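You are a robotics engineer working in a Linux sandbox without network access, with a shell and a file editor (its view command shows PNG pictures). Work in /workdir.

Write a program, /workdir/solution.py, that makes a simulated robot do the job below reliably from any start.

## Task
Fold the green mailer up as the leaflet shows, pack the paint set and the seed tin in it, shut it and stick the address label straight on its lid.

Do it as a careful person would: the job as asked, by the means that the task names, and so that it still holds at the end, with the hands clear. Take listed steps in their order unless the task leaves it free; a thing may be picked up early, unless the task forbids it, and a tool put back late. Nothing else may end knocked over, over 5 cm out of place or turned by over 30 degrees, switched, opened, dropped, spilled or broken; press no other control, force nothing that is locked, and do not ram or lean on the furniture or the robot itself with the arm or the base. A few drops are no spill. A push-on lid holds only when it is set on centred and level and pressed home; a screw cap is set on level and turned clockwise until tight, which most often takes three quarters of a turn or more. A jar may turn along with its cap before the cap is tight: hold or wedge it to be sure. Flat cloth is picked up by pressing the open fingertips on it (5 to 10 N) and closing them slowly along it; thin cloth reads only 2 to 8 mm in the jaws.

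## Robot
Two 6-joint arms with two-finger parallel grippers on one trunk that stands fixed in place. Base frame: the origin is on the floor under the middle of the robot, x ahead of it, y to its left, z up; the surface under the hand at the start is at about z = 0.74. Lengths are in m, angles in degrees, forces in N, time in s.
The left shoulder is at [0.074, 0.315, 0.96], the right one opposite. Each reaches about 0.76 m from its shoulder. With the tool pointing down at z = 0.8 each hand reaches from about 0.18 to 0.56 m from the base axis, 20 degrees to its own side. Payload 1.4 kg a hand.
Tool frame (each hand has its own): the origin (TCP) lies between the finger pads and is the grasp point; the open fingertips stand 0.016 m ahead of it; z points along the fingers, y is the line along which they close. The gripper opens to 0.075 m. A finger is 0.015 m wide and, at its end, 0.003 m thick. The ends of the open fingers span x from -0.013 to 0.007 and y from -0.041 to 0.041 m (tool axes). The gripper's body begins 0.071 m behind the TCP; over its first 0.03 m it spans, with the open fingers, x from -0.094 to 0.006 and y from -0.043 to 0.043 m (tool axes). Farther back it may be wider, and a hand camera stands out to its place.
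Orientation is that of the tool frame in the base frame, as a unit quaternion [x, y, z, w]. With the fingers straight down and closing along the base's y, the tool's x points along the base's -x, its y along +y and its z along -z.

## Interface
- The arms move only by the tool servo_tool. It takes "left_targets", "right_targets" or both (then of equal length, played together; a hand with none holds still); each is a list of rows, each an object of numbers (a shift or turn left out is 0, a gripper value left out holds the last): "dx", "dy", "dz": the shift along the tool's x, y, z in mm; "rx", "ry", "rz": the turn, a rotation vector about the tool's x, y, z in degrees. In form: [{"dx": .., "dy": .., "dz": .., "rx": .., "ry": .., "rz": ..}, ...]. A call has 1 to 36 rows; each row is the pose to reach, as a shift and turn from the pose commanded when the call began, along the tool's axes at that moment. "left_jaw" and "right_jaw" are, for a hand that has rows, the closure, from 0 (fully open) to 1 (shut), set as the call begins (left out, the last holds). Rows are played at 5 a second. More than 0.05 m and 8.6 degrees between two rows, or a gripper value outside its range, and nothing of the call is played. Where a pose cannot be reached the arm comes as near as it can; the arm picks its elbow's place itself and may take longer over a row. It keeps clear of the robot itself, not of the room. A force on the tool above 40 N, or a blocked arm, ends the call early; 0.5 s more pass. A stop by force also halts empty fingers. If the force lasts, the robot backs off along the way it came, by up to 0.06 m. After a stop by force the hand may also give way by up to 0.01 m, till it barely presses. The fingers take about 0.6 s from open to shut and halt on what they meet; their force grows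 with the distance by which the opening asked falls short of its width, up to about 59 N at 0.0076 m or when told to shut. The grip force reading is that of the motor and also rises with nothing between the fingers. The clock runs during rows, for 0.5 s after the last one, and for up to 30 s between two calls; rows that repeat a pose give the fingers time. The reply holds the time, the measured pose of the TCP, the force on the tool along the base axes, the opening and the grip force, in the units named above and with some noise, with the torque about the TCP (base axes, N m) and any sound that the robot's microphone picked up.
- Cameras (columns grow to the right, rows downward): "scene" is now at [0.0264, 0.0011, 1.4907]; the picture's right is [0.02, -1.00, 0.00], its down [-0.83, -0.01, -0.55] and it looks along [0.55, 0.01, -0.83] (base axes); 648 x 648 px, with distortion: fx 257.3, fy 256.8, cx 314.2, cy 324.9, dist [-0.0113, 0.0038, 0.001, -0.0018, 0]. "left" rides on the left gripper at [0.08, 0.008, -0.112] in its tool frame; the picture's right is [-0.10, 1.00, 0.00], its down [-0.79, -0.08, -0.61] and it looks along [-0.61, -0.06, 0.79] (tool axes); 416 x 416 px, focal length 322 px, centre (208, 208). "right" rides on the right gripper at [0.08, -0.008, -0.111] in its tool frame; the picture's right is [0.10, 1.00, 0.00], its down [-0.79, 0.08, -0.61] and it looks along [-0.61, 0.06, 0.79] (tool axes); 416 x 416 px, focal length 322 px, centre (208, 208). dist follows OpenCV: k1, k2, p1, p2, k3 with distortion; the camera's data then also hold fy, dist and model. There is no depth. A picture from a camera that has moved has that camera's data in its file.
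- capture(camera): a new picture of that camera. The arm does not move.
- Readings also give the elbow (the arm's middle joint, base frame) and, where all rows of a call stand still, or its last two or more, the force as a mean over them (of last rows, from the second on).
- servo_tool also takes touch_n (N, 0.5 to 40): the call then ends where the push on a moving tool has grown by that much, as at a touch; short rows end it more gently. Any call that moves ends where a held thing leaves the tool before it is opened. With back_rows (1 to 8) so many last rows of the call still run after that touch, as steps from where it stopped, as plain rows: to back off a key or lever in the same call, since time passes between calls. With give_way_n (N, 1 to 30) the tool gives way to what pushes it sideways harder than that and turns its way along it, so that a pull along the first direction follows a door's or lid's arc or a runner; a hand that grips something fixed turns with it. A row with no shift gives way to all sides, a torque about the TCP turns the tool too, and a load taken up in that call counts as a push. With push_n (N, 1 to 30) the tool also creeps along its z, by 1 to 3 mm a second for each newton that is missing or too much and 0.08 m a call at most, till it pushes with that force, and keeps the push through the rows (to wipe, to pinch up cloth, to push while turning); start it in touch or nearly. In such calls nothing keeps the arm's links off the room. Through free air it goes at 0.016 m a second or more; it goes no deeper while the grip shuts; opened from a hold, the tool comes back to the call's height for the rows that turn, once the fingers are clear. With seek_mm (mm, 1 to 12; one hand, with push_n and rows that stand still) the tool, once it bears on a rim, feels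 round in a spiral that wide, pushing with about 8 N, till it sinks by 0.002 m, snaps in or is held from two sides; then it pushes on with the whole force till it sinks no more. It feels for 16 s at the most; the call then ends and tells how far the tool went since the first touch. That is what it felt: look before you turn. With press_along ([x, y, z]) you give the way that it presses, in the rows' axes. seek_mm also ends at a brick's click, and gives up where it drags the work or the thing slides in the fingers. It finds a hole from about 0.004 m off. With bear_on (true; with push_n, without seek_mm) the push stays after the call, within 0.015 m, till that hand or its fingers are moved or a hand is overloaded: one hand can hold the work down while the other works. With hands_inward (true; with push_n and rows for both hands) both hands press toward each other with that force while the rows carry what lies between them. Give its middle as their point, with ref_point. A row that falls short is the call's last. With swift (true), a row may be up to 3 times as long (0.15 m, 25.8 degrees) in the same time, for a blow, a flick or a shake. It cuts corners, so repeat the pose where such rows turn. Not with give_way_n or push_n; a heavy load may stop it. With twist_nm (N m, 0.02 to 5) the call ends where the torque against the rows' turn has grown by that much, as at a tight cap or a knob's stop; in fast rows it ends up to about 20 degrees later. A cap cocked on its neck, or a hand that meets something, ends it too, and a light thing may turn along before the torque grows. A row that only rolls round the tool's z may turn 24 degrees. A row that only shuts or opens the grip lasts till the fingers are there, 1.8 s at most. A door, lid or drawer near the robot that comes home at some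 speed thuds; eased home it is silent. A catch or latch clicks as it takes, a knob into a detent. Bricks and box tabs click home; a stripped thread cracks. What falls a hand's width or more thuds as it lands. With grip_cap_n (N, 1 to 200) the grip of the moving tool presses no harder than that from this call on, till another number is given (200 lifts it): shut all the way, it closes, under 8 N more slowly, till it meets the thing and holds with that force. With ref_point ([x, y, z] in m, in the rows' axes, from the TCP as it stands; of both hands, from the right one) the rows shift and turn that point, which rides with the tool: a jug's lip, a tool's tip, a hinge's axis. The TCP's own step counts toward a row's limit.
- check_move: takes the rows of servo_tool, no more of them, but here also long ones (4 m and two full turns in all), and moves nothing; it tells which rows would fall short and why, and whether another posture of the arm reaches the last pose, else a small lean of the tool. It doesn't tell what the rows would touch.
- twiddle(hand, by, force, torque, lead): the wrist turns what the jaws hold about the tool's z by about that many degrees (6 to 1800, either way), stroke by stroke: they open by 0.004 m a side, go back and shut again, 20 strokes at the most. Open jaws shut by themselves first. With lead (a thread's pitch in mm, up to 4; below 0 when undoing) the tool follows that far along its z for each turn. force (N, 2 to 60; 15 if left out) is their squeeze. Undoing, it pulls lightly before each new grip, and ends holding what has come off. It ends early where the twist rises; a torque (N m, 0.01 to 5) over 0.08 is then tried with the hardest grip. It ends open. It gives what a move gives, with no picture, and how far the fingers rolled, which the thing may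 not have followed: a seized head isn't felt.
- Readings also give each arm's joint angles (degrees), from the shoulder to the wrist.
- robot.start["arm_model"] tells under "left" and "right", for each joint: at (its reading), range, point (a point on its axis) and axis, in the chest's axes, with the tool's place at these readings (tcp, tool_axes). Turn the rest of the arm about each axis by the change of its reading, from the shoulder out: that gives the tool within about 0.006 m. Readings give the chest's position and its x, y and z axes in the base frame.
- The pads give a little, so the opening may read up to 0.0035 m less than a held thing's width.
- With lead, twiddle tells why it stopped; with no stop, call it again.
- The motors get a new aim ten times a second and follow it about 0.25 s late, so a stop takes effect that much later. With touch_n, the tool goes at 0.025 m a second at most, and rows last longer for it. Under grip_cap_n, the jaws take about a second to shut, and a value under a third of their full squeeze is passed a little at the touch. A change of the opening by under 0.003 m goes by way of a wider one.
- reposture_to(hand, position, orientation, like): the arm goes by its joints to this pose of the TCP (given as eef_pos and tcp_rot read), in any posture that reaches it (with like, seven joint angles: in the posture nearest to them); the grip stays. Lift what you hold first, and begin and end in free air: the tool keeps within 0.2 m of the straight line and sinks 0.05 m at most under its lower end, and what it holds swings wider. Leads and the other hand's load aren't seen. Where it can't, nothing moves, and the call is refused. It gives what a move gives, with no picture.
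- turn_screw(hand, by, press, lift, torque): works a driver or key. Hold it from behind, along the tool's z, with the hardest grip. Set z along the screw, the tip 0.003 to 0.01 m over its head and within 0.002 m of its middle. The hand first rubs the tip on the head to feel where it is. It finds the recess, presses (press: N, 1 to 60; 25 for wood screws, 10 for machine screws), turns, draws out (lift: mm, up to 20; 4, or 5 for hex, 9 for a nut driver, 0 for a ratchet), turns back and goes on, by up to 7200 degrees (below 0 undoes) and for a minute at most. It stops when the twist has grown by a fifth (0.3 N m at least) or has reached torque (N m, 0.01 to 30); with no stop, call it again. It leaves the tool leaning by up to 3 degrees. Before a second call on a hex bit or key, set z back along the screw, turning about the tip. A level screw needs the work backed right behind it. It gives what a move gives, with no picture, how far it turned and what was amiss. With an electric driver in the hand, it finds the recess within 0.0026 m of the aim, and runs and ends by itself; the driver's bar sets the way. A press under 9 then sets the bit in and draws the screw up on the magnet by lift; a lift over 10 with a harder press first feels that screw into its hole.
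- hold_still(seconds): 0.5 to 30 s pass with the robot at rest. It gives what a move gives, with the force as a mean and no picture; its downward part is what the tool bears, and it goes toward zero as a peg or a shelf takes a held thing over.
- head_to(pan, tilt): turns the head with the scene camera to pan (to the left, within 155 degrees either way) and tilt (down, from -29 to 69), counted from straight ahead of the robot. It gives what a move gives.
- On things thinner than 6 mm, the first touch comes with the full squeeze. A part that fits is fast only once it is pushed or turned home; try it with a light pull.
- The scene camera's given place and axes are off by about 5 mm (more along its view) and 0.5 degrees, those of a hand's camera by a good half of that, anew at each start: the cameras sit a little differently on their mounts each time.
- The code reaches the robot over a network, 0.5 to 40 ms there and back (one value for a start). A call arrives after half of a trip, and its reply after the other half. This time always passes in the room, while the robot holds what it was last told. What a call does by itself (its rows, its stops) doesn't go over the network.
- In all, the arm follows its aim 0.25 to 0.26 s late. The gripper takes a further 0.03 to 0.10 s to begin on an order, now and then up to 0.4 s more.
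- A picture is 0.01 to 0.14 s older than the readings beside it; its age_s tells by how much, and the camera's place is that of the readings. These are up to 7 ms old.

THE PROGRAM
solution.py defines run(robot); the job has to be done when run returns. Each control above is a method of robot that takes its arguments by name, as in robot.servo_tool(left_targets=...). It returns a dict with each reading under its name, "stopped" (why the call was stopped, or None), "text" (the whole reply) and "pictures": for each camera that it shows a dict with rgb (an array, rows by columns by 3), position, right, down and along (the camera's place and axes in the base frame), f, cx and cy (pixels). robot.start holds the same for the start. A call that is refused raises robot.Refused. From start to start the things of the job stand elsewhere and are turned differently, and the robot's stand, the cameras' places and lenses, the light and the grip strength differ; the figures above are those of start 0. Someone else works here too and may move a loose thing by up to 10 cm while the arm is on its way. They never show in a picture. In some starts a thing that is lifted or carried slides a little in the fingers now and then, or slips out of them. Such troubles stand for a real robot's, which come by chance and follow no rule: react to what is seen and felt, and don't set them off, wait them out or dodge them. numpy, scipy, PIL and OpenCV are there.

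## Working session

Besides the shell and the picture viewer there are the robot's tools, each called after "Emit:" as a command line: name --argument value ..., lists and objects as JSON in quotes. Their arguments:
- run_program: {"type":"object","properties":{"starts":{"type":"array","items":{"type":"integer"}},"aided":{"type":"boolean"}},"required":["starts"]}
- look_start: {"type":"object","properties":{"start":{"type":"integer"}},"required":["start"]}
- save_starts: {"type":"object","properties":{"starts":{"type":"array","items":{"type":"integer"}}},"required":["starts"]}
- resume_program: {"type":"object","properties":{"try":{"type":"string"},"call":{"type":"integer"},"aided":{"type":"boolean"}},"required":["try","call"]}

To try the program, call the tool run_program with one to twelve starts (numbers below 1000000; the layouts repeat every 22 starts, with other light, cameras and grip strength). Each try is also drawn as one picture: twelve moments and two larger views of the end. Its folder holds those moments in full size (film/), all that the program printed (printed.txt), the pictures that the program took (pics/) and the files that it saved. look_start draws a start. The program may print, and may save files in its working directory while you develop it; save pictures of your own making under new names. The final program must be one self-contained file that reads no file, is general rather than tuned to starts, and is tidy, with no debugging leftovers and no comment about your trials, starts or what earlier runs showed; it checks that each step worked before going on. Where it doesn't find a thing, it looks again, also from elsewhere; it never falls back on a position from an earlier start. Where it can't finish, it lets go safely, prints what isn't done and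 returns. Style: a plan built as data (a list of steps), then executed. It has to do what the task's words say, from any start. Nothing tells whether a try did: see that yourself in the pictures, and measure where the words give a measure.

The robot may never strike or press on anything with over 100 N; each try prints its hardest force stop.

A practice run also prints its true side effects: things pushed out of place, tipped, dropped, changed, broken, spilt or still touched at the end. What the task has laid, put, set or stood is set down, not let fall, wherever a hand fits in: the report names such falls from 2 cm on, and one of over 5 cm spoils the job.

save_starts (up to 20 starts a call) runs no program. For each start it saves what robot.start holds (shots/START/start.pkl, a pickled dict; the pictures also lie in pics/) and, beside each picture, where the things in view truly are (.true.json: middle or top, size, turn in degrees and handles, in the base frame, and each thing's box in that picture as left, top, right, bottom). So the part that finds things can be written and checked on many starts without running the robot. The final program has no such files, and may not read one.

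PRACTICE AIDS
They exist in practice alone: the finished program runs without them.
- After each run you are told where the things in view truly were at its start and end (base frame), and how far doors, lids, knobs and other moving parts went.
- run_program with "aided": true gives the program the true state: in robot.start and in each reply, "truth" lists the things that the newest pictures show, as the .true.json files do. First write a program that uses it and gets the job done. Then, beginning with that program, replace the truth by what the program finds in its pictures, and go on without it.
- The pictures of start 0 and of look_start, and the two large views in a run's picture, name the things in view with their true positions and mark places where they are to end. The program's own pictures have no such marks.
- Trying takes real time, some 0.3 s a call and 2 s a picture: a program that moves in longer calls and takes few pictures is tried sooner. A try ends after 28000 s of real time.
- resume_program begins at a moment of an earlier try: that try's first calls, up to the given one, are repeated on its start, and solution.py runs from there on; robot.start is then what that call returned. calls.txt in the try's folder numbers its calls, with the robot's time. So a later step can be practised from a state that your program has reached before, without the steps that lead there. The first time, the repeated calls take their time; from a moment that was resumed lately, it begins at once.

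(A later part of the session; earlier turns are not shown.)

```bash
cd /workdir && cat src/d_cell.py src/e_survey.py
```

```text
# --------------------------------------------------------------------------------------- motion

DOWN = turn('y', 180)                    # fingers down, hand camera towards the robot
PARK = {hand: shift(0.2, -0.53 * SIDE[hand], 1.0) @ turn('z', -40 * SIDE[hand]) @ DOWN for hand in HANDS}
STAND = Block(shift(0, 0, 0.878), (0.32, 1.0, 0.036))
MAST = Block(shift(-0.02, 0, 1.2), (0.16, 0.14, 0.8))
HEAD = np.array([0.03, 0, 1.49])
OPEN = 75                                # mm
TIP = np.array([0, 0, 0.014])
JOINT_STEP = np.array([5, 5, 5, 6.5, 6.5, 7.5])      # degrees a row, in free air
NO_FORCE = np.zeros(3)
Way = namedtuple('Way', 'pose force opening', defaults=[NO_FORCE, 0])


class Cell:
    """The robot, with what is known about its arms and the things on the table."""

    def __init__(self, robot):
        self.robot, self.reply = robot, robot.start
        self.arms = {hand: Arm(hand) for hand in HANDS}
        self.mounts = {hand: inverse(self.read_pose(hand)) @ given_pose(robot.start['pictures'][hand])
                       for hand in HANDS}
        self.opening = {hand: robot.start[hand + '_grip_width'] / MM for hand in HANDS}
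        self.command, self.aim, self.force, self.lag = {}, {}, {}, {}
        self.scene_error = np.eye(4)
        self.blocks = {'stand': STAND, 'mast': MAST}
        self.mailer = None
        self.clicks = 0
        self.forget_commands(HANDS)

    def read_pose(self, hand):
        pose = shift(self.reply[hand + '_eef_pos'])
        pose[:3, :3] = Rotation.from_quat(self.reply[hand + '_tcp_rot']).as_matrix()
        return pose

    def joints(self, hand):
        return self.arms[hand].read_joints(self.read_pose(hand))

    def pose(self, hand):
        return self.arms[hand].pose(self.joints(hand))

    def aimed(self, hand):
        return self.arms[hand].pose(self.aim[hand])

    def push(self, hand):
        arm = self.arms[hand]
        return arm.push(self.joints(hand), arm.read_joints(self.command[hand]) - self.lag[hand] * arm.FRICTION)

    def grip(self, hand):
        return self.reply[hand + '_grip_width'] / MM

    def forget_commands(self, hands):
        for hand in hands:
            self.command[hand], self.aim[hand] = self.read_pose(hand), self.joints(hand)
            self.force[hand], self.lag[hand] = NO_FORCE, np.zeros(6)

    def wait(self, seconds):
        self.reply = self.robot.hold_still(seconds=seconds)

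    def look(self, camera):
        picture = self.robot.capture(camera=camera)['pictures'][camera]
        joints = {hand: self.joints(hand) for hand in HANDS}
        if camera in HANDS:
            joints[camera] = self.arms[camera].read_joints(given_pose(picture) @ inverse(self.mounts[camera]))
            pose = self.eye(camera, joints[camera], self.arms[camera].error)
        else:
            pose = given_pose(picture) @ self.scene_error
        view = View(picture, pose, [self.arms[hand].balls(joints[hand], self.grip(hand)) for hand in HANDS])
        view.joints = joints.get(camera)
        return view

    def eye(self, hand, q, error):
        return self.arms[hand].pose(q, error) @ self.mounts[hand] @ rigid(error[11:14] * MM, error[14:17])

    def room(self, hand, q, opening, mailer=None, touching=False, skip=()):
        """The arm's least distance from the table, the things on it and the mailer. With `touching`
        the ends of the fingers may be at the table and the mailer."""
        centres, radii = self.arms[hand].balls(np.nan_to_num(q), opening)
        gaps = centres[..., 2] - TABLE
        if mailer:
            gaps = np.minimum(gaps, mailer.distance(centres, skip))
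        if touching:
            gaps[..., :8] += np.repeat([0.1, 0.016, 0.011, 0.005], 2)
        for name, block in self.blocks.items():
            if name not in skip:
                gaps = np.minimum(gaps, block.distance(centres))
        return (gaps - radii).min(-1)

    def apart(self, q, opening=None):
        (a, a_radii), (b, b_radii) = [self.arms[hand].balls(q[hand], (opening or self.opening)[hand]) for hand in HANDS]
        squares = (a * a).sum(-1)[..., None] + (b * b).sum(-1)[..., None, :] - 2 * a @ np.swapaxes(b, -1, -2)
        return (np.sqrt(np.abs(squares)) - a_radii[:, None] - b_radii).min((-1, -2))

    def commands(self, tracks, slowness):
        """Rows that the servo takes, as (number in the tracks, {hand: (pose, lag)})."""
        rows, last = [], {hand: (self.command[hand], self.lag[hand]) for hand in tracks}
        led = {hand: self.aim[hand] + self.arms[hand].lead(self.aim[hand], self.force[hand]) for hand in tracks}
        for number, together in enumerate(zip(*tracks.values())):
            count, now = 0, {}
            for hand, (q, force) in zip(tracks, together):
                arm = self.arms[hand]
                step = q + arm.lead(q, force) - led[hand]
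                led[hand], lag = led[hand] + step, np.clip(last[hand][1] + step / 0.15, -1, 1)
                if arm.slack(led[hand]) < -2:
                    raise Trouble(f'the {hand} hand cannot reach')
                now[hand] = arm.read_pose(led[hand] + lag * arm.FRICTION), lag
                change = inverse(last[hand][0]) @ now[hand][0]
                count = max(count, np.linalg.norm(change[:3, 3]) / 0.048,
                            np.linalg.norm(rotation_vector(change)) / 8.2, arm.haste(q, step) / 50)
            for share in np.linspace(0, 1, (int(count) + 1) * slowness + 1)[1:]:
                rows.append((number, {hand: (between(last[hand][0], pose, [share])[0], lag)
                                      for hand, (pose, lag) in now.items()}))
            last = now
        return rows

    def play(self, tracks, jaws=None, slowness=1, **options):
        """Plays, for each hand given, a track of (joint angles, force); `jaws` are openings in mm.
        After a jolt that stops the robot and then is gone, the rest is played more slowly."""
        rows = self.commands(tracks, slowness)
        still = {hand: [(self.aim[hand], self.force[hand])] for hand in HANDS if hand not in tracks}
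        closures = {hand + '_jaw': float(np.clip(1 - opening / OPEN, 0, 1)) for hand, opening in (jaws or {}).items()}
        while rows:
            steps = {hand: inverse(self.command[hand]) @ [row[hand][0] for _, row in rows[:36]] for hand in tracks}
            count = min(np.cumprod(np.linalg.norm(rotation_vector(s), axis=1) < 120).sum() for s in steps.values())
            targets = {hand + '_targets': [dict(zip(('dx', 'dy', 'dz', 'rx', 'ry', 'rz'), map(float, row)))
                                           for row in np.c_[s[:, :3, 3] / MM, rotation_vector(s)][:count]]
                       for hand, s in steps.items()}
            verdict = self.robot.check_move(**targets)['text']
            if 'fall short' in verdict:
                raise Trouble(verdict)
            self.reply = self.robot.servo_tool(**targets, **closures, **options)
            self.opening.update(jaws or {})
            self.clicks += 'click' in self.reply['text']
            stopped = self.reply['stopped']
            if stopped:
                self.forget_commands(HANDS)
                jolt = re.search(r'row (\d+) \((\w+) hand\): the force', stopped)
                if not jolt or slowness > 2 or np.linalg.norm(self.reply[jolt[2] + '_force']) > 25:
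                    raise Trouble(stopped)
                print('JOLT', jolt[0], [f.name for f in traceback.extract_stack()][-5:-1])
                first = rows[np.clip(int(jolt[1]) - 2, 0, count - 1)][0]
                self.play(still, slowness=3)
                return self.play({hand: track[first:] for hand, track in tracks.items()}, jaws, slowness + 1, **options)
            if 'out of reach' in self.reply['text']:
                self.forget_commands(tracks)
                raise Trouble('a move fell short')
            for hand, (pose, lag) in rows[count - 1][1].items():
                self.command[hand], self.lag[hand] = pose, lag
                self.aim[hand], self.force[hand] = tracks[hand][rows[count - 1][0]]
            rows = rows[count:]

    def move(self, ways, speed=0.05, jaws=None, **options):
        """Moves the fingertips of the hands given in straight lines through equally many ways."""
        tracks = {hand: [] for hand in ways}
        last = [Way(self.aimed(hand), self.force[hand]) for hand in ways]
        for together in zip(*ways.values()):
            together = [way if isinstance(way, Way) else Way(way) for way in together]
            count = 1 + int(max(max(np.linalg.norm(apply(b.pose, TIP) - apply(a.pose, TIP)) / (0.2 * speed),
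                                    np.linalg.norm(rotation_vector(inverse(a.pose) @ b.pose)) / 5,
                                    np.linalg.norm(b.force - a.force) / 2) for a, b in zip(last, together)))
            share = np.arange(1, count + 1) / count
            for hand, a, b in zip(ways, last, together):
                tracks[hand] += zip(self.arms[hand].joints(between(a.pose, b.pose, share, TIP)),
                                    a.force + np.outer(share, b.force - a.force))
            last = together
        self.play(tracks, jaws, **options)

    def follow(self, hand, ways, most, **options):
        """Goes through the ways, each time with the push (at most so many newtons) that the last one took.
        Ends early where it takes much more; gives the number of ways gone."""
        extra = 0
        for gone, way in enumerate(ways, 1):
            planned, along = np.linalg.norm(way.force), unit(way.force)
            self.move({hand: [Way(way.pose, along * np.clip(planned + extra, 0, most))]}, jaws={hand: way.opening}, **options)
            extra = self.push(hand) @ along - planned
            probe(self, 'f', hand)
            if np.linalg.norm(self.push(hand)) > most + 6:
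                break
        return gone

    def set_jaws(self, hand, opening, rows=3, **options):
        self.play({hand: [(self.aim[hand], self.force[hand])] * rows}, {hand: opening}, **options)

    def travel(self, hand, pose, opening=None):
        """Takes the hand through free air to the pose, round whatever is in the way."""
        arm, start = self.arms[hand], self.aim[hand]
        opening = self.opening[hand] if opening is None else opening
        widest = {**self.opening, hand: max(opening, self.opening[hand])}
        goal = arm.joints(pose)
        if arm.slack(goal) < -2:
            raise Trouble(f'the {hand} hand cannot reach')

        def room(q):
            return np.minimum(self.room(hand, q, widest[hand], self.mailer), self.apart({**self.aim, hand: q}, widest))

        def line(stops, step):
            return np.vstack([np.linspace(a, b, 2 + int(np.abs(b - a).max() / step))[1:] for a, b in zip(stops, stops[1:])])

        def shortfall(stops):
            q = np.vstack([start, line(stops, 1.5)])
            gaps, tips = room(q), apply(arm.read_pose(q), TIP)
            wanted = np.minimum.reduce([np.full(len(q), 0.025)] + [
                gaps[end] - 0.003 + 0.2 * np.linalg.norm(tips - tips[end], axis=1) for end in (0, -1)])
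            return (wanted - gaps).max()

        random = np.random.default_rng(0)
        ends = (self.aimed(hand), pose)
        routes = [[start, goal]]
        for size in np.linspace(0.03, 0.25, 300):
            vias = [arm.joints(shift(size * (random.normal(0, 0.4, 3) + (0, 0, 0.7))) @ end
                               @ shift(0, 0, -size * random.random())) for end in ends]
            if random.random() < 0.3:
                vias.insert(1, arm.joints(PARK[hand]) * 0.5 + (start + goal) / 4 + random.normal(0, 15, 6))
            routes.append([start] + [via for via in vias if arm.slack(via) > 0 and random.random() < 0.8] + [goal])
        routes.sort(key=lambda stops: len(line(stops, 1.5)))
        best = (np.inf, None)
        for stops in routes:
            best = min(best, (shortfall(stops), stops), key=lambda pair: pair[0])
            if best[0] <= 0:
                break
        if best[0] > 0.012:
            raise Trouble(f'the {hand} hand has no free way')
        path = np.vstack([start, line(best[1], 1)])
        rows = np.cumsum([0] + [max(np.abs(step / JOINT_STEP).max(), arm.haste(q, step) / 45)
                                for q, step in zip(path, np.diff(path, axis=0))])
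        when = np.r_[0.4, np.arange(1.2, rows[-1], 1), rows[-1], rows[-1]]
        self.play({hand: [(q, NO_FORCE) for q in np.transpose([np.interp(when, rows, q) for q in path.T])]},
                  {hand: opening})

    def park(self, *hands):
        for hand in hands or HANDS:
            if np.abs(self.aimed(hand) - PARK[hand]).max() > 0.05:
                self.travel(hand, PARK[hand])


# --------------------------------------------------------------------------------------- survey

def survey(cell):
    cell.park()
    cell.reply = cell.robot.head_to(pan=0, tilt=58)
    view = cell.look('scene')
    blank, share = find_blank(view)
    if share < 0.85:
        raise Trouble('the flat mailer is not in sight')
    given = view.pose

    def model(numbers):
        return ([given @ rigid(numbers[:3] * MM, numbers[3:6])],
                blank.changed({key: blank[key] + n for key, n in zip(('x', 'y', 'yaw'), numbers[6:])}))

    numbers, _ = fit_rims([view], model, [4, 4, 6, 0.5, 0.5, 0.5, 20, 20, 10], (6, 3, 2, 2))
    cell.mailer = model(numbers)[1]
    cell.scene_error = cell.scene_error @ inverse(given) @ view.pose


def calibrate(cell, hand):
    """Learns what the arm's readings miss from its camera's pictures of the flat mailer."""
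    arm, random, count = cell.arms[hand], RANDOM, 4000
    poses = (shift(cell.mailer.at(0, 50, 0)[:3, 3] + random.uniform((-0.15, -0.17, 0.06), (0.1, 0.17, 0.15), (count, 3)))
             @ turn('z', random.uniform(-130, 130, count)) @ DOWN
             @ turn('y', random.uniform(-30, 40, count)) @ turn('x', random.uniform(-50, 50, count)))
    q = arm.joints(poses)
    frames = cell.mailer.stack()
    rims = apply(inverse(poses @ cell.mounts[hand]), placed(frames, RIM_PANEL, RIM_POINT)[RIM_ACROSS < 0])
    right, down = np.moveaxis(rims[..., :2] / np.maximum(rims[..., 2:], 1e-3), -1, 0)
    seen = ((np.abs(right) < 0.6) & (down > -0.6) & (down < 0.1)).sum(1)
    q = q[(arm.slack(q) > 6) & (cell.room(hand, q, 0) > 0.04) & (seen > 90)]
    chosen = [cell.aim[hand]]
    for _ in range(11):
        chosen.append(q[np.linalg.norm((q[:, None] - chosen) * [2, 2, 1, 1, 1.5, 0.6], axis=2).min(1).argmax()])
    views = []
    for q in sorted(chosen[1:], key=lambda q: q[5]):
        cell.travel(hand, arm.pose(q), 0)
        views.append(cell.look(hand))
    cell.park(hand)
    q = np.array([view.joints for view in views])
    error, agreeing = fit_rims(views, lambda numbers: (cell.eye(hand, q, numbers), cell.mailer),
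                               arm.SPREAD, (60, 60, 40, 20, 12, 6, 4, 3))
    print(hand, error.round(1), agreeing)
    if np.median(agreeing) < 50:
        raise Trouble(f"the {hand} hand's pictures do not match the mailer")
    arm.error = error
```

```bash
cd /workdir && cat src/f_touch.py src/g_fold.py
```

```text
# ----------------------------------------------------------------------------- planning of touches

def make_attitudes():
    """Orientations of the tool, from fingers straight down to nearly level."""
    rows = [(heading, lean, roll - heading) for lean in range(0, 90, 10)
            for heading in np.linspace(0, 360, max(1, 4 * round(8 * cos_sin(lean)[1])), endpoint=False)
            for roll in range(0, 360, 15)]
    heading, lean, roll = np.array(rows).T
    return turn('z', heading) @ turn('y', lean) @ turn('z', roll) @ DOWN


def make_hull():
    """Points along the edges of the shut fingers, from TIP."""
    z = np.arange(16, -42, -2)
    back, front, thick = (np.interp(-z, (-16, 0, 22, 48), sizes)
                          for sizes in ((-6, -19, -42, -88), (5, 5.5, 6, 6), (2.4, 4.8, 12, 24)))
    return np.vstack([np.c_[x, side * thick, z] for x in (back, front) for side in (1, -1)]) * MM - TIP


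ATTITUDES, HULL = make_attitudes(), make_hull()

# The fingertips at a spot (x, y of the flat mailer, gap) behind a panel's outer face, pushing with
# so many newtons; without a panel, at a place (x, y, z) in the mailer's frame.
Touch = namedtuple('Touch', 'mailer panel spot push', defaults=[0])


def reach_for(touch, attitudes):
    """The tool's poses for a touch, its force, and how awkwardly the fingers meet the card."""
    hull = apply(attitudes, HULL)
    if touch.panel:
        frame = touch.mailer.frames()[touch.panel]
        spot = apply(inverse(PANELS[touch.panel].hinge), np.array([*touch.spot[:2], CARD / 2]) * MM)
        local = hull @ frame[:3, :3] + spot
        depth = (local[..., 2] - 3 * np.maximum(outside(touch.panel, local), 0)).max(-1).clip(0)
        tips = apply(frame, spot) - np.outer(depth + (CARD / 2 + touch.spot[2]) * MM, frame[:3, 2])
        sunk = (TABLE - tips[:, 2] - hull[..., 2].min(-1)).clip(0)
        tips[:, 2] += sunk
        force, awkward = frame[:3, 2] * touch.push, (depth / 0.03) ** 2 + (sunk / 0.02) ** 2
    else:
        tips = touch.mailer.at(*touch.spot)[:3, 3] - np.outer(hull[..., 2].min(-1), (0, 0, 1))
        force, awkward = np.array([0, 0, -touch.push]), np.zeros(len(attitudes))
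    return shift(tips) @ attitudes @ shift(-TIP), force, awkward


def lack(value, least, plenty):
    return ((plenty - value) / (plenty - least)).clip(0) ** 2


def strain(cell, hand, poses, force, mailers, other_ways=(), opening=0):
    """How ill each pose suits the arm: 0 with reach and room to spare, about 1 at the limit."""
    arm, other = cell.arms[hand], cell.arms[OTHER[hand]]
    q = arm.joints(poses)
    costs = lack(arm.slack(q), 2, 20)
    live = np.flatnonzero(costs < 1.3)
    q = q[live]
    led = q + arm.lead(q, force)
    sag = np.linalg.norm((arm.read_pose(led) - arm.read_pose(q))[:, :3, 3], axis=1)
    cost = np.maximum(costs[live], lack(arm.slack(led), 1, 10)) + lack(sag, 0.11, 0.03)
    cost += np.max([lack(cell.room(hand, q, opening, mailer, True), 0.003, 0.018) for mailer in mailers], 0)
    near = np.full(len(q), np.inf)
    for way in other_ways:
        there, jaws = other.joints(way.pose), {hand: opening, OTHER[hand]: way.opening}
        near = np.minimum.reduce([near, cell.apart({hand: q, OTHER[hand]: there}, jaws),
                                  cell.apart({hand: led, OTHER[hand]: there + other.lead(there, way.force)}, jaws)])
    costs[:] = 99
    costs[live] = cost + lack(near, 0.01, 0.05)
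    return costs


def plan_stroke(cell, hand, touches, other_ways=()):
    """Ways through the touches on which the hand has most room and turns least, and the worst strain."""
    attitudes = turn('z', touches[0].mailer['yaw']) @ ATTITUDES
    flat = attitudes[:, :3, :3].reshape(-1, 9).astype(np.float32)
    stages, total, last = [], None, None
    for touch in touches:
        poses, force, awkward = reach_for(touch, attitudes)
        costs = strain(cell, hand, poses, force, [touch.mailer], other_ways) + awkward
        kept, came_from = np.argsort(costs)[:700], None
        if stages:
            sums = total + 0.7 * (3 - flat[kept] @ flat[last].T)
            came_from, total = sums.argmin(1), sums.min(1) + costs[kept]
        else:
            total = costs[kept]
        stages.append((poses[kept], force, costs[kept], came_from))
        last = kept
    ways, worst, choice = [], 0, total.argmin()
    for poses, force, costs, came_from in stages[::-1]:
        ways.insert(0, Way(poses[choice], force))
        worst = max(worst, costs[choice])
        choice = None if came_from is None else came_from[choice]
    return ways, worst


def plan_hold(cell, hand, spots, force, mailers, other_ways=(), away_from=None):
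    """The best way to press the mailer down at one of the spots, and its strain."""
    attitudes = turn('z', cell.mailer['yaw']) @ ATTITUDES[ATTITUDES[:, 2, 2] < -0.6]
    poses = np.vstack([reach_for(Touch(cell.mailer, None, (*spot, CARD)), attitudes)[0] for spot in spots])
    costs = strain(cell, hand, poses, force, mailers, other_ways)
    crowding = 0
    if away_from is not None:
        bodies = apply(poses, Arm.BODY[:, :3] * MM)[:, :, None, :2]
        crowding = lack(np.linalg.norm(bodies - away_from[:, :2], axis=-1).min((1, 2)), 0, 0.15)
    best = (costs + crowding).argmin()
    return Way(poses[best], force), costs[best]


def arc(start, changes, panel, spot, push=0, to_spot=None, step=12):
    """Touches that follow the mailer from a state to that with the changes."""
    count = max(2, int(max(abs(value - start[key]) for key, value in changes.items()) / step) + 2)
    spots = np.linspace(spot, spot if to_spot is None else to_spot, count)
    return [Touch(start.changed({key: start[key] + share * (value - start[key]) for key, value in changes.items()}),
                  panel, spot, newtons)
            for share, spot, newtons in zip(np.linspace(0, 1, count), spots, np.linspace(*np.resize(push, 2), count))]


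def plan_pair(cell, hand, touches, spots, held=None):
    """A stroke of the hand and a hold of the other one that keep clear of each other, and their strain."""
    mailers, force = [touch.mailer for touch in touches[:held]], np.array([0, 0, -14])
    tips = np.array([reach_for(touch, DOWN[None])[0][0, :3, 3] for touch in touches])
    hold, _ = plan_hold(cell, OTHER[hand], spots[:1], force, mailers, away_from=tips)
    ways, worst = plan_stroke(cell, hand, touches, [hold])
    hold, cost = plan_hold(cell, OTHER[hand], spots, force, mailers, ways[::2] + ways[-1:])
    return ways, hold, max(worst, cost)


def plan_prise(cell, hand, panel, edge, spots):
    """A function that gives the ways on which a finger's pad bears on a flat panel's cut edge, the
    other hand's hold against that, and the worst strain."""
    along, radius, _ = apply(inverse(PANELS[panel].hinge), np.array([*edge, 0]) * MM)
    hinge = cell.mailer.pose @ PANELS[panel].hinge @ shift(along, 0, -CARD / 2 * MM)
    hold_force = hinge[:3, :3] @ (0, 3, -14)
    hold, _ = plan_hold(cell, OTHER[hand], spots[:1], hold_force, [cell.mailer],
                        away_from=apply(hinge, [(0, 0, 0), (0, radius, 0)]))

    def way(side, tilt, angle, push=0, lift=0, beyond=0, height=0):
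        attitude = turn('x', -8) @ turn('z', 90 - 90 * side) @ DOWN @ turn('y', -tilt)
        point = apply(turn('x', angle), (0, radius + beyond * MM, height * MM))
        return Way(hinge @ shift(point) @ attitude @ shift(-5 * MM, -side * 15 * MM, -16 * MM),
                   (hinge @ turn('x', angle))[:3, :3] @ (0, -push, lift))

    def samples(grip):
        return [way(*grip, 0, 0, -3, 12), way(*grip, 0, 10, -3), way(*grip, 25, 10, 2), way(*grip, 55, 4, 2)]

    worst, grip = min((max(strain(cell, hand, w.pose[None], w.force, [cell.mailer], [hold], 30)[0]
                           for w in samples((side, tilt))) + ((tilt - 10) / 60) ** 2, (side, tilt))
                      for side in (1, -1) for tilt in range(0, 41, 5))
    hold, cost = plan_hold(cell, OTHER[hand], spots, hold_force, [cell.mailer], samples(grip))
    return partial(way, *grip), hold, max(worst, cost)


def plan_look(cell, hand, target, distance, heading, elevation=45):
    """A pose from which the hand's camera sees the target past the fingers, from about the
    direction given, and which leaves the scene camera's sight of it free."""
    arm, cameras = cell.arms[hand], ATTITUDES @ cell.mounts[hand]
    sight = cameras[:, :3, :3] @ unit((0, -0.28, 1))
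    poses = shift(target - distance * sight - cameras[:, :3, 3]) @ ATTITUDES
    wanted = -apply(turn('z', heading) @ turn('y', -elevation), (1, 0, 0))
    costs = strain(cell, hand, poses, NO_FORCE, [cell.mailer], opening=OPEN) + 4 * (1 - sight @ wanted)
    best = np.argsort(costs)[:150]
    centres, radii = arm.balls(arm.joints(poses[best]), OPEN)
    ray = unit(HEAD - target)
    aside = (np.linalg.norm(np.cross(centres - target, ray), axis=-1) - radii).min(-1)
    return poses[best[np.nanargmin(costs[best] + lack(aside, 0.05, 0.17))]]


def watch(cell):
    """Pictures of the mailer from the head and from both sides."""
    target = cell.mailer.at(0, 20, 40)[:3, 3]
    for hand in sorted(HANDS, key=lambda hand: -cell.aimed(hand)[2, 3]):
        cell.travel(hand, plan_look(cell, hand, target, 0.42, -SIDE[hand] * 110))
    return [cell.look(camera) for camera in ('scene', *HANDS)]


def plan_sideways(cell, hand, ways_for, mailers, spots):
    """The best of ways_for(attitude), for upright attitudes that close along the mailer's x; the other
    hand's hold at one of the spots; and the worst strain."""
    force = np.array([0, 0, -12])
    options = [ways_for(turn('z', heading) @ DOWN @ turn('y', -tilt)) for heading in (90, -90) for tilt in (25, 15, 35, 5)]
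    hold, _ = plan_hold(cell, OTHER[hand], spots[:1], force, mailers,
                        away_from=np.array([way.pose[:3, 3] for way in options[0]]))
    worst, best = min((max(strain(cell, hand, way.pose[None], way.force, [None], [hold], way.opening)[0]
                           for way in ways) + 0.1 * (number % 4), number) for number, ways in enumerate(options))
    hold, cost = plan_hold(cell, OTHER[hand], spots, force, mailers, options[best])
    print('side', best, worst, cost, att(cell, hold.pose))
    return options[best], hold, max(worst, cost)


# -------------------------------------------------------------------------------------- folding

FRONT, BACK = 'front wall', 'back wall'


def above(pose, height):
    return shift(0, 0, height * MM) @ pose


def press(cell, hand, way):
    """Sets the shut fingertips down on the card and leans on them."""
    cell.travel(hand, above(way.pose, 20), 0)
    cell.move({hand: [Way(way.pose), Way(way.pose, way.force * (0, 0, 1))]})


def unpress(cell, hand, height=25):
    cell.move({hand: [cell.aimed(hand), above(cell.aimed(hand), height)]})


def stroke(cell, hand, inward, outward, spots, most=4):
    """One hand goes through the touches while the other holds the mailer down at one of the spots."""
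    ways, hold, worst = plan_pair(cell, hand, inward + outward, spots)
    inward, outward = ways[:len(inward)], ways[len(inward):]
    press(cell, OTHER[hand], hold)
    cell.travel(hand, inward[0].pose, 0)
    gone = cell.follow(hand, inward[1:], most)
    cell.move({hand: outward if gone > len(inward) - 3 else [Way(way.pose) for way in inward[gone - 1::-1]]}, speed=0.08)
    unpress(cell, OTHER[hand])


def prise(cell, hand, panel, edge, spots, passes):
    """Creases a flat panel by the friction of a fingertip on its cut edge, in passes of (push, angle)."""
    way, hold, worst = plan_prise(cell, hand, panel, edge, spots)
    radius = way(90).pose[2, 3] - way(0).pose[2, 3]
    press(cell, OTHER[hand], hold)
    cell.travel(hand, way(0, 0, 0, 12, 15).pose, 30)
    for push, goal in passes:
        cell.move({hand: [way(0, 0, 0, 12), way(0, 0, -3, 12), way(0, 1.5, -3)]}, speed=0.025)
        floor = cell.pose(hand)[2, 3] + 2 * MM
        cell.move({hand: [way(0, push, -3), way(0, push)], OTHER[hand]: [hold, hold]})
        for nudge in range(20):
            reached = np.degrees(np.arcsin(np.clip((cell.pose(hand)[2, 3] - floor) / radius, 0, 1)))
            probe(cell, f'a{reached:.0f}', hand)
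            if reached > goal or np.linalg.norm(cell.push(hand)) < 0.45 * push:
                break
            cell.move({hand: [way(reached + 5, push, 1.8 + 0.15 * nudge, -0.6 * push, 5)]}, speed=0.04)
        cell.move({hand: [way(reached, 2), way(reached - 10, 0, 0, 15, 10)],
                   OTHER[hand]: [Way(hold.pose, hold.force * (0, 0, 1))] * 2})
    unpress(cell, OTHER[hand])


def prise_wing(cell, hand):
    s = SIDE[hand]
    prise(cell, hand, hand + ' lid wing', (s * 136, 187), [(-s * 50, 187), (-s * 20, 187)], [(9.5, 22), (4.5, 42)])
    cell.mailer[hand + ' lid wing'] = 25


def under_wing(mailer, hand):
    """Touches that bring the fingertips under the lid's raised wing."""
    s = SIDE[hand]
    return [Touch(mailer, None, (s * 155, 187, 15)), Touch(mailer, None, (s * 150, 187, 4)),
            Touch(mailer.changed({hand + ' lid wing': 50}), None, (s * 100, 187, 3))]


def crease_front(cell, hand):
    """Rears the mailer up from its front wall, which then stands high enough for a finger."""
    s, spot = SIDE[hand], (SIDE[hand] * 58, 187, 0)
    entry = under_wing(cell.mailer, hand)
    up = arc(entry[-1].mailer.changed({'rear': 6, FRONT: 6, BACK: 4, 'lid': 2}),
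             {'rear': 72, FRONT: 72, BACK: 8, 'lid': 4}, 'lid', spot, 1)
    ease = arc(up[-1].mailer, {'rear': 38, FRONT: 38, BACK: 0, 'lid': 0}, 'lid', spot)[1:]
    down = arc(ease[-1].mailer, {'rear': 8}, 'lid', spot)[1:] + [Touch(entry[-1].mailer, None, (s * 160, 187, 10))]
    ways, hold, worst = plan_pair(cell, hand, entry + up + ease + down, [(0, -73), (s * 25, -73)], held=-len(down))
    press(cell, OTHER[hand], hold)
    cell.travel(hand, ways[0].pose, 0)
    cell.move({hand: ways[1:-len(down)]}, speed=0.07)
    unpress(cell, OTHER[hand], 60)
    cell.move({hand: ways[-len(down):]})
    cell.mailer[FRONT] = 36


def raise_back(cell, hand):
    s, spot = SIDE[hand], (SIDE[hand] * 58, 187, 0)
    entry = under_wing(cell.mailer, hand)
    up = arc(entry[-1].mailer.changed({BACK: 12, 'lid': 5}), {BACK: 100, 'lid': 7}, 'lid', spot, (1.7, 1.2))
    ease = arc(up[-1].mailer, {BACK: 42, 'lid': 0}, 'lid', spot, (1, 0), (s * 58, 187, 12))
    stroke(cell, hand, entry + up, ease + [Touch(ease[-1].mailer, 'lid', (s * 150, 187, 12))],
           [(-s * 40, -10), (-s * 20, -10), (-s * 40, -25), (-s * 20, -25)])
    cell.mailer[BACK] = 45


def stand_front(cell, hand):
    x, mailer = SIDE[hand] * 25, cell.mailer
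    up = arc(mailer, {FRONT: 146}, FRONT, (x, -110, 0), (1, 3), (x, -108, 0))
    ease = arc(up[-2].mailer, {FRONT: 76}, FRONT, (x, -108, 0), (2, 0), (x, -110, 10))
    stroke(cell, hand, [Touch(mailer, FRONT, (x, -122, 10))] + up, ease, [(-x, 35), (-1.4 * x, 30)], 6)
    cell.mailer[FRONT] = 77


def stand_back(cell, hand):
    s, mailer, spot = SIDE[hand], cell.mailer, (SIDE[hand] * 45, 175, 0)
    entry = [Touch(mailer, 'lid', (s * x, 175, 14)) for x in (150, 45)]
    up = arc(mailer, {BACK: 137, 'lid': 10}, 'lid', spot, (0.3, 1.5))
    over = arc(up[-1].mailer, {BACK: 139, 'lid': 46}, 'lid', spot, 2.5)[1:]
    ease = arc(up[-1].mailer.changed({'lid': 28}), {BACK: 68, 'lid': 18}, 'lid', spot, (0.5, 0), (s * 45, 175, 12))
    stroke(cell, hand, entry + up + over, ease + [Touch(ease[-1].mailer, 'lid', (s * 150, 175, 12))],
           [(-s * 140, 0), (-s * 125, -10), (-s * 175, 0)])
    cell.mailer.update({BACK: 72, 'lid': 20})


def fold_ear(cell, hand, wall):
    s, mailer, ear = SIDE[hand], cell.mailer, f"{hand} {wall.split()[0]} ear"
    x, y = s * 132, 72 * (1 if wall == BACK else -1)
    fold = arc(mailer, {ear: 146, wall: 86}, ear, (x, y, 0), 1.1, step=20)
    ease = arc(fold[-1].mailer, {ear: 75}, ear, (x, y, 0), 0, (x, y, 10))
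    stroke(cell, hand, [Touch(mailer, ear, (s * 150, y * 1.1, 12)), Touch(mailer, ear, (x, y, 10))] + fold, ease,
           [(-s * 30, 0), (-s * 45, 0), (-s * 30, -y / 4)], 2.5)
    cell.mailer[ear] = 82


def prise_side(cell, hand):
    s = SIDE[hand]
    prise(cell, hand, hand + ' inner wall', (s * 225.6, 0), [(-s * 40, 0), (-s * 20, 0)], [(9, 50)])
    cell.mailer.update({hand + ' wall top': 9, hand + ' inner wall': 9})


def roll_side(cell, hand):
    """The inner finger raises the side and rolls it over; the outer one comes down behind it."""
    s, mailer = SIDE[hand], cell.mailer
    outer, top, inner = (f'{hand} {name}' for name in ('outer wall', 'wall top', 'inner wall'))
    rest, fold = mailer[outer], mailer[top] + mailer[inner]
    # outer wall, fold (degrees); fingertip's place on the inner wall, opening (mm); outward lean; push
    stages = [(rest - 12, fold, 44, 72, 48, 0), (rest, fold, 44, 72, 48, 0.3), ((rest + 90) / 2, fold + 8, 44, 72, 48, 0.7)]
    stages += [(90, *row) for row in ((50, 44, 72, 48, 1.5), (70, 44, 72, 44, 2.3), (90, 44, 68, 36, 2.5), (108, 44, 60, 27, 2.5),
                                      (125, 44, 52, 20, 2.5), (140, 45, 41, 12, 2), (155, 45, 30, 6, 0), (180, 43, 9, 0, 0))
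               if row[0] > fold + 12]
    states = [mailer.changed({outer: row[0], top: 15, inner: row[1] - 15}) for row in stages]

    def ways_for(attitude):
        return [Way(shift(apply(frame, (0, place * MM, -3 * MM))) @ turn('z', mailer['yaw']) @ turn('y', s * lean)
                    @ shift(s * opening / 2 * MM, 0, 0) @ attitude @ shift(0, 0, -16 * MM), frame[:3, 2] * push, opening)
                for state, (_, _, place, opening, lean, push) in zip(states, stages) for frame in [state.frames()[inner]]]

    ways, hold, worst = plan_sideways(cell, hand, ways_for, states, [(-s * 50, 0), (-s * 35, 0), (-s * 65, 0)])
    press(cell, OTHER[hand], hold)
    cell.travel(hand, ways[0].pose, ways[0].opening)
    cell.follow(hand, ways[1:], 5, grip_cap_n=15)
    cell.mailer = states[-1]


def raise_side(cell, hand):
    s, mailer, outer, inner = SIDE[hand], cell.mailer, hand + ' outer wall', hand + ' inner wall'
    lifted = mailer.changed({inner: max(mailer[inner], 35)})
    entry = [Touch(mailer, None, (s * 243, 0, 20)), Touch(mailer, None, (s * 237, 0, 4)),
             Touch(lifted.changed({outer: 8}), None, (s * 205, 0, 5))]
    up = arc(lifted.changed({outer: 28}), {outer: 110}, outer, (s * 154, 0, 0), 2, step=20)
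    ease = arc(up[-1].mailer, {outer: 56}, outer, (s * 154, 0, 0), (1, 0), (s * 154, 0, 15), 20)
    stroke(cell, hand, entry + up, ease, [(-s * 30, 0), (-s * 10, 0), (-s * 50, 0)])
    cell.mailer[outer] = 58
```

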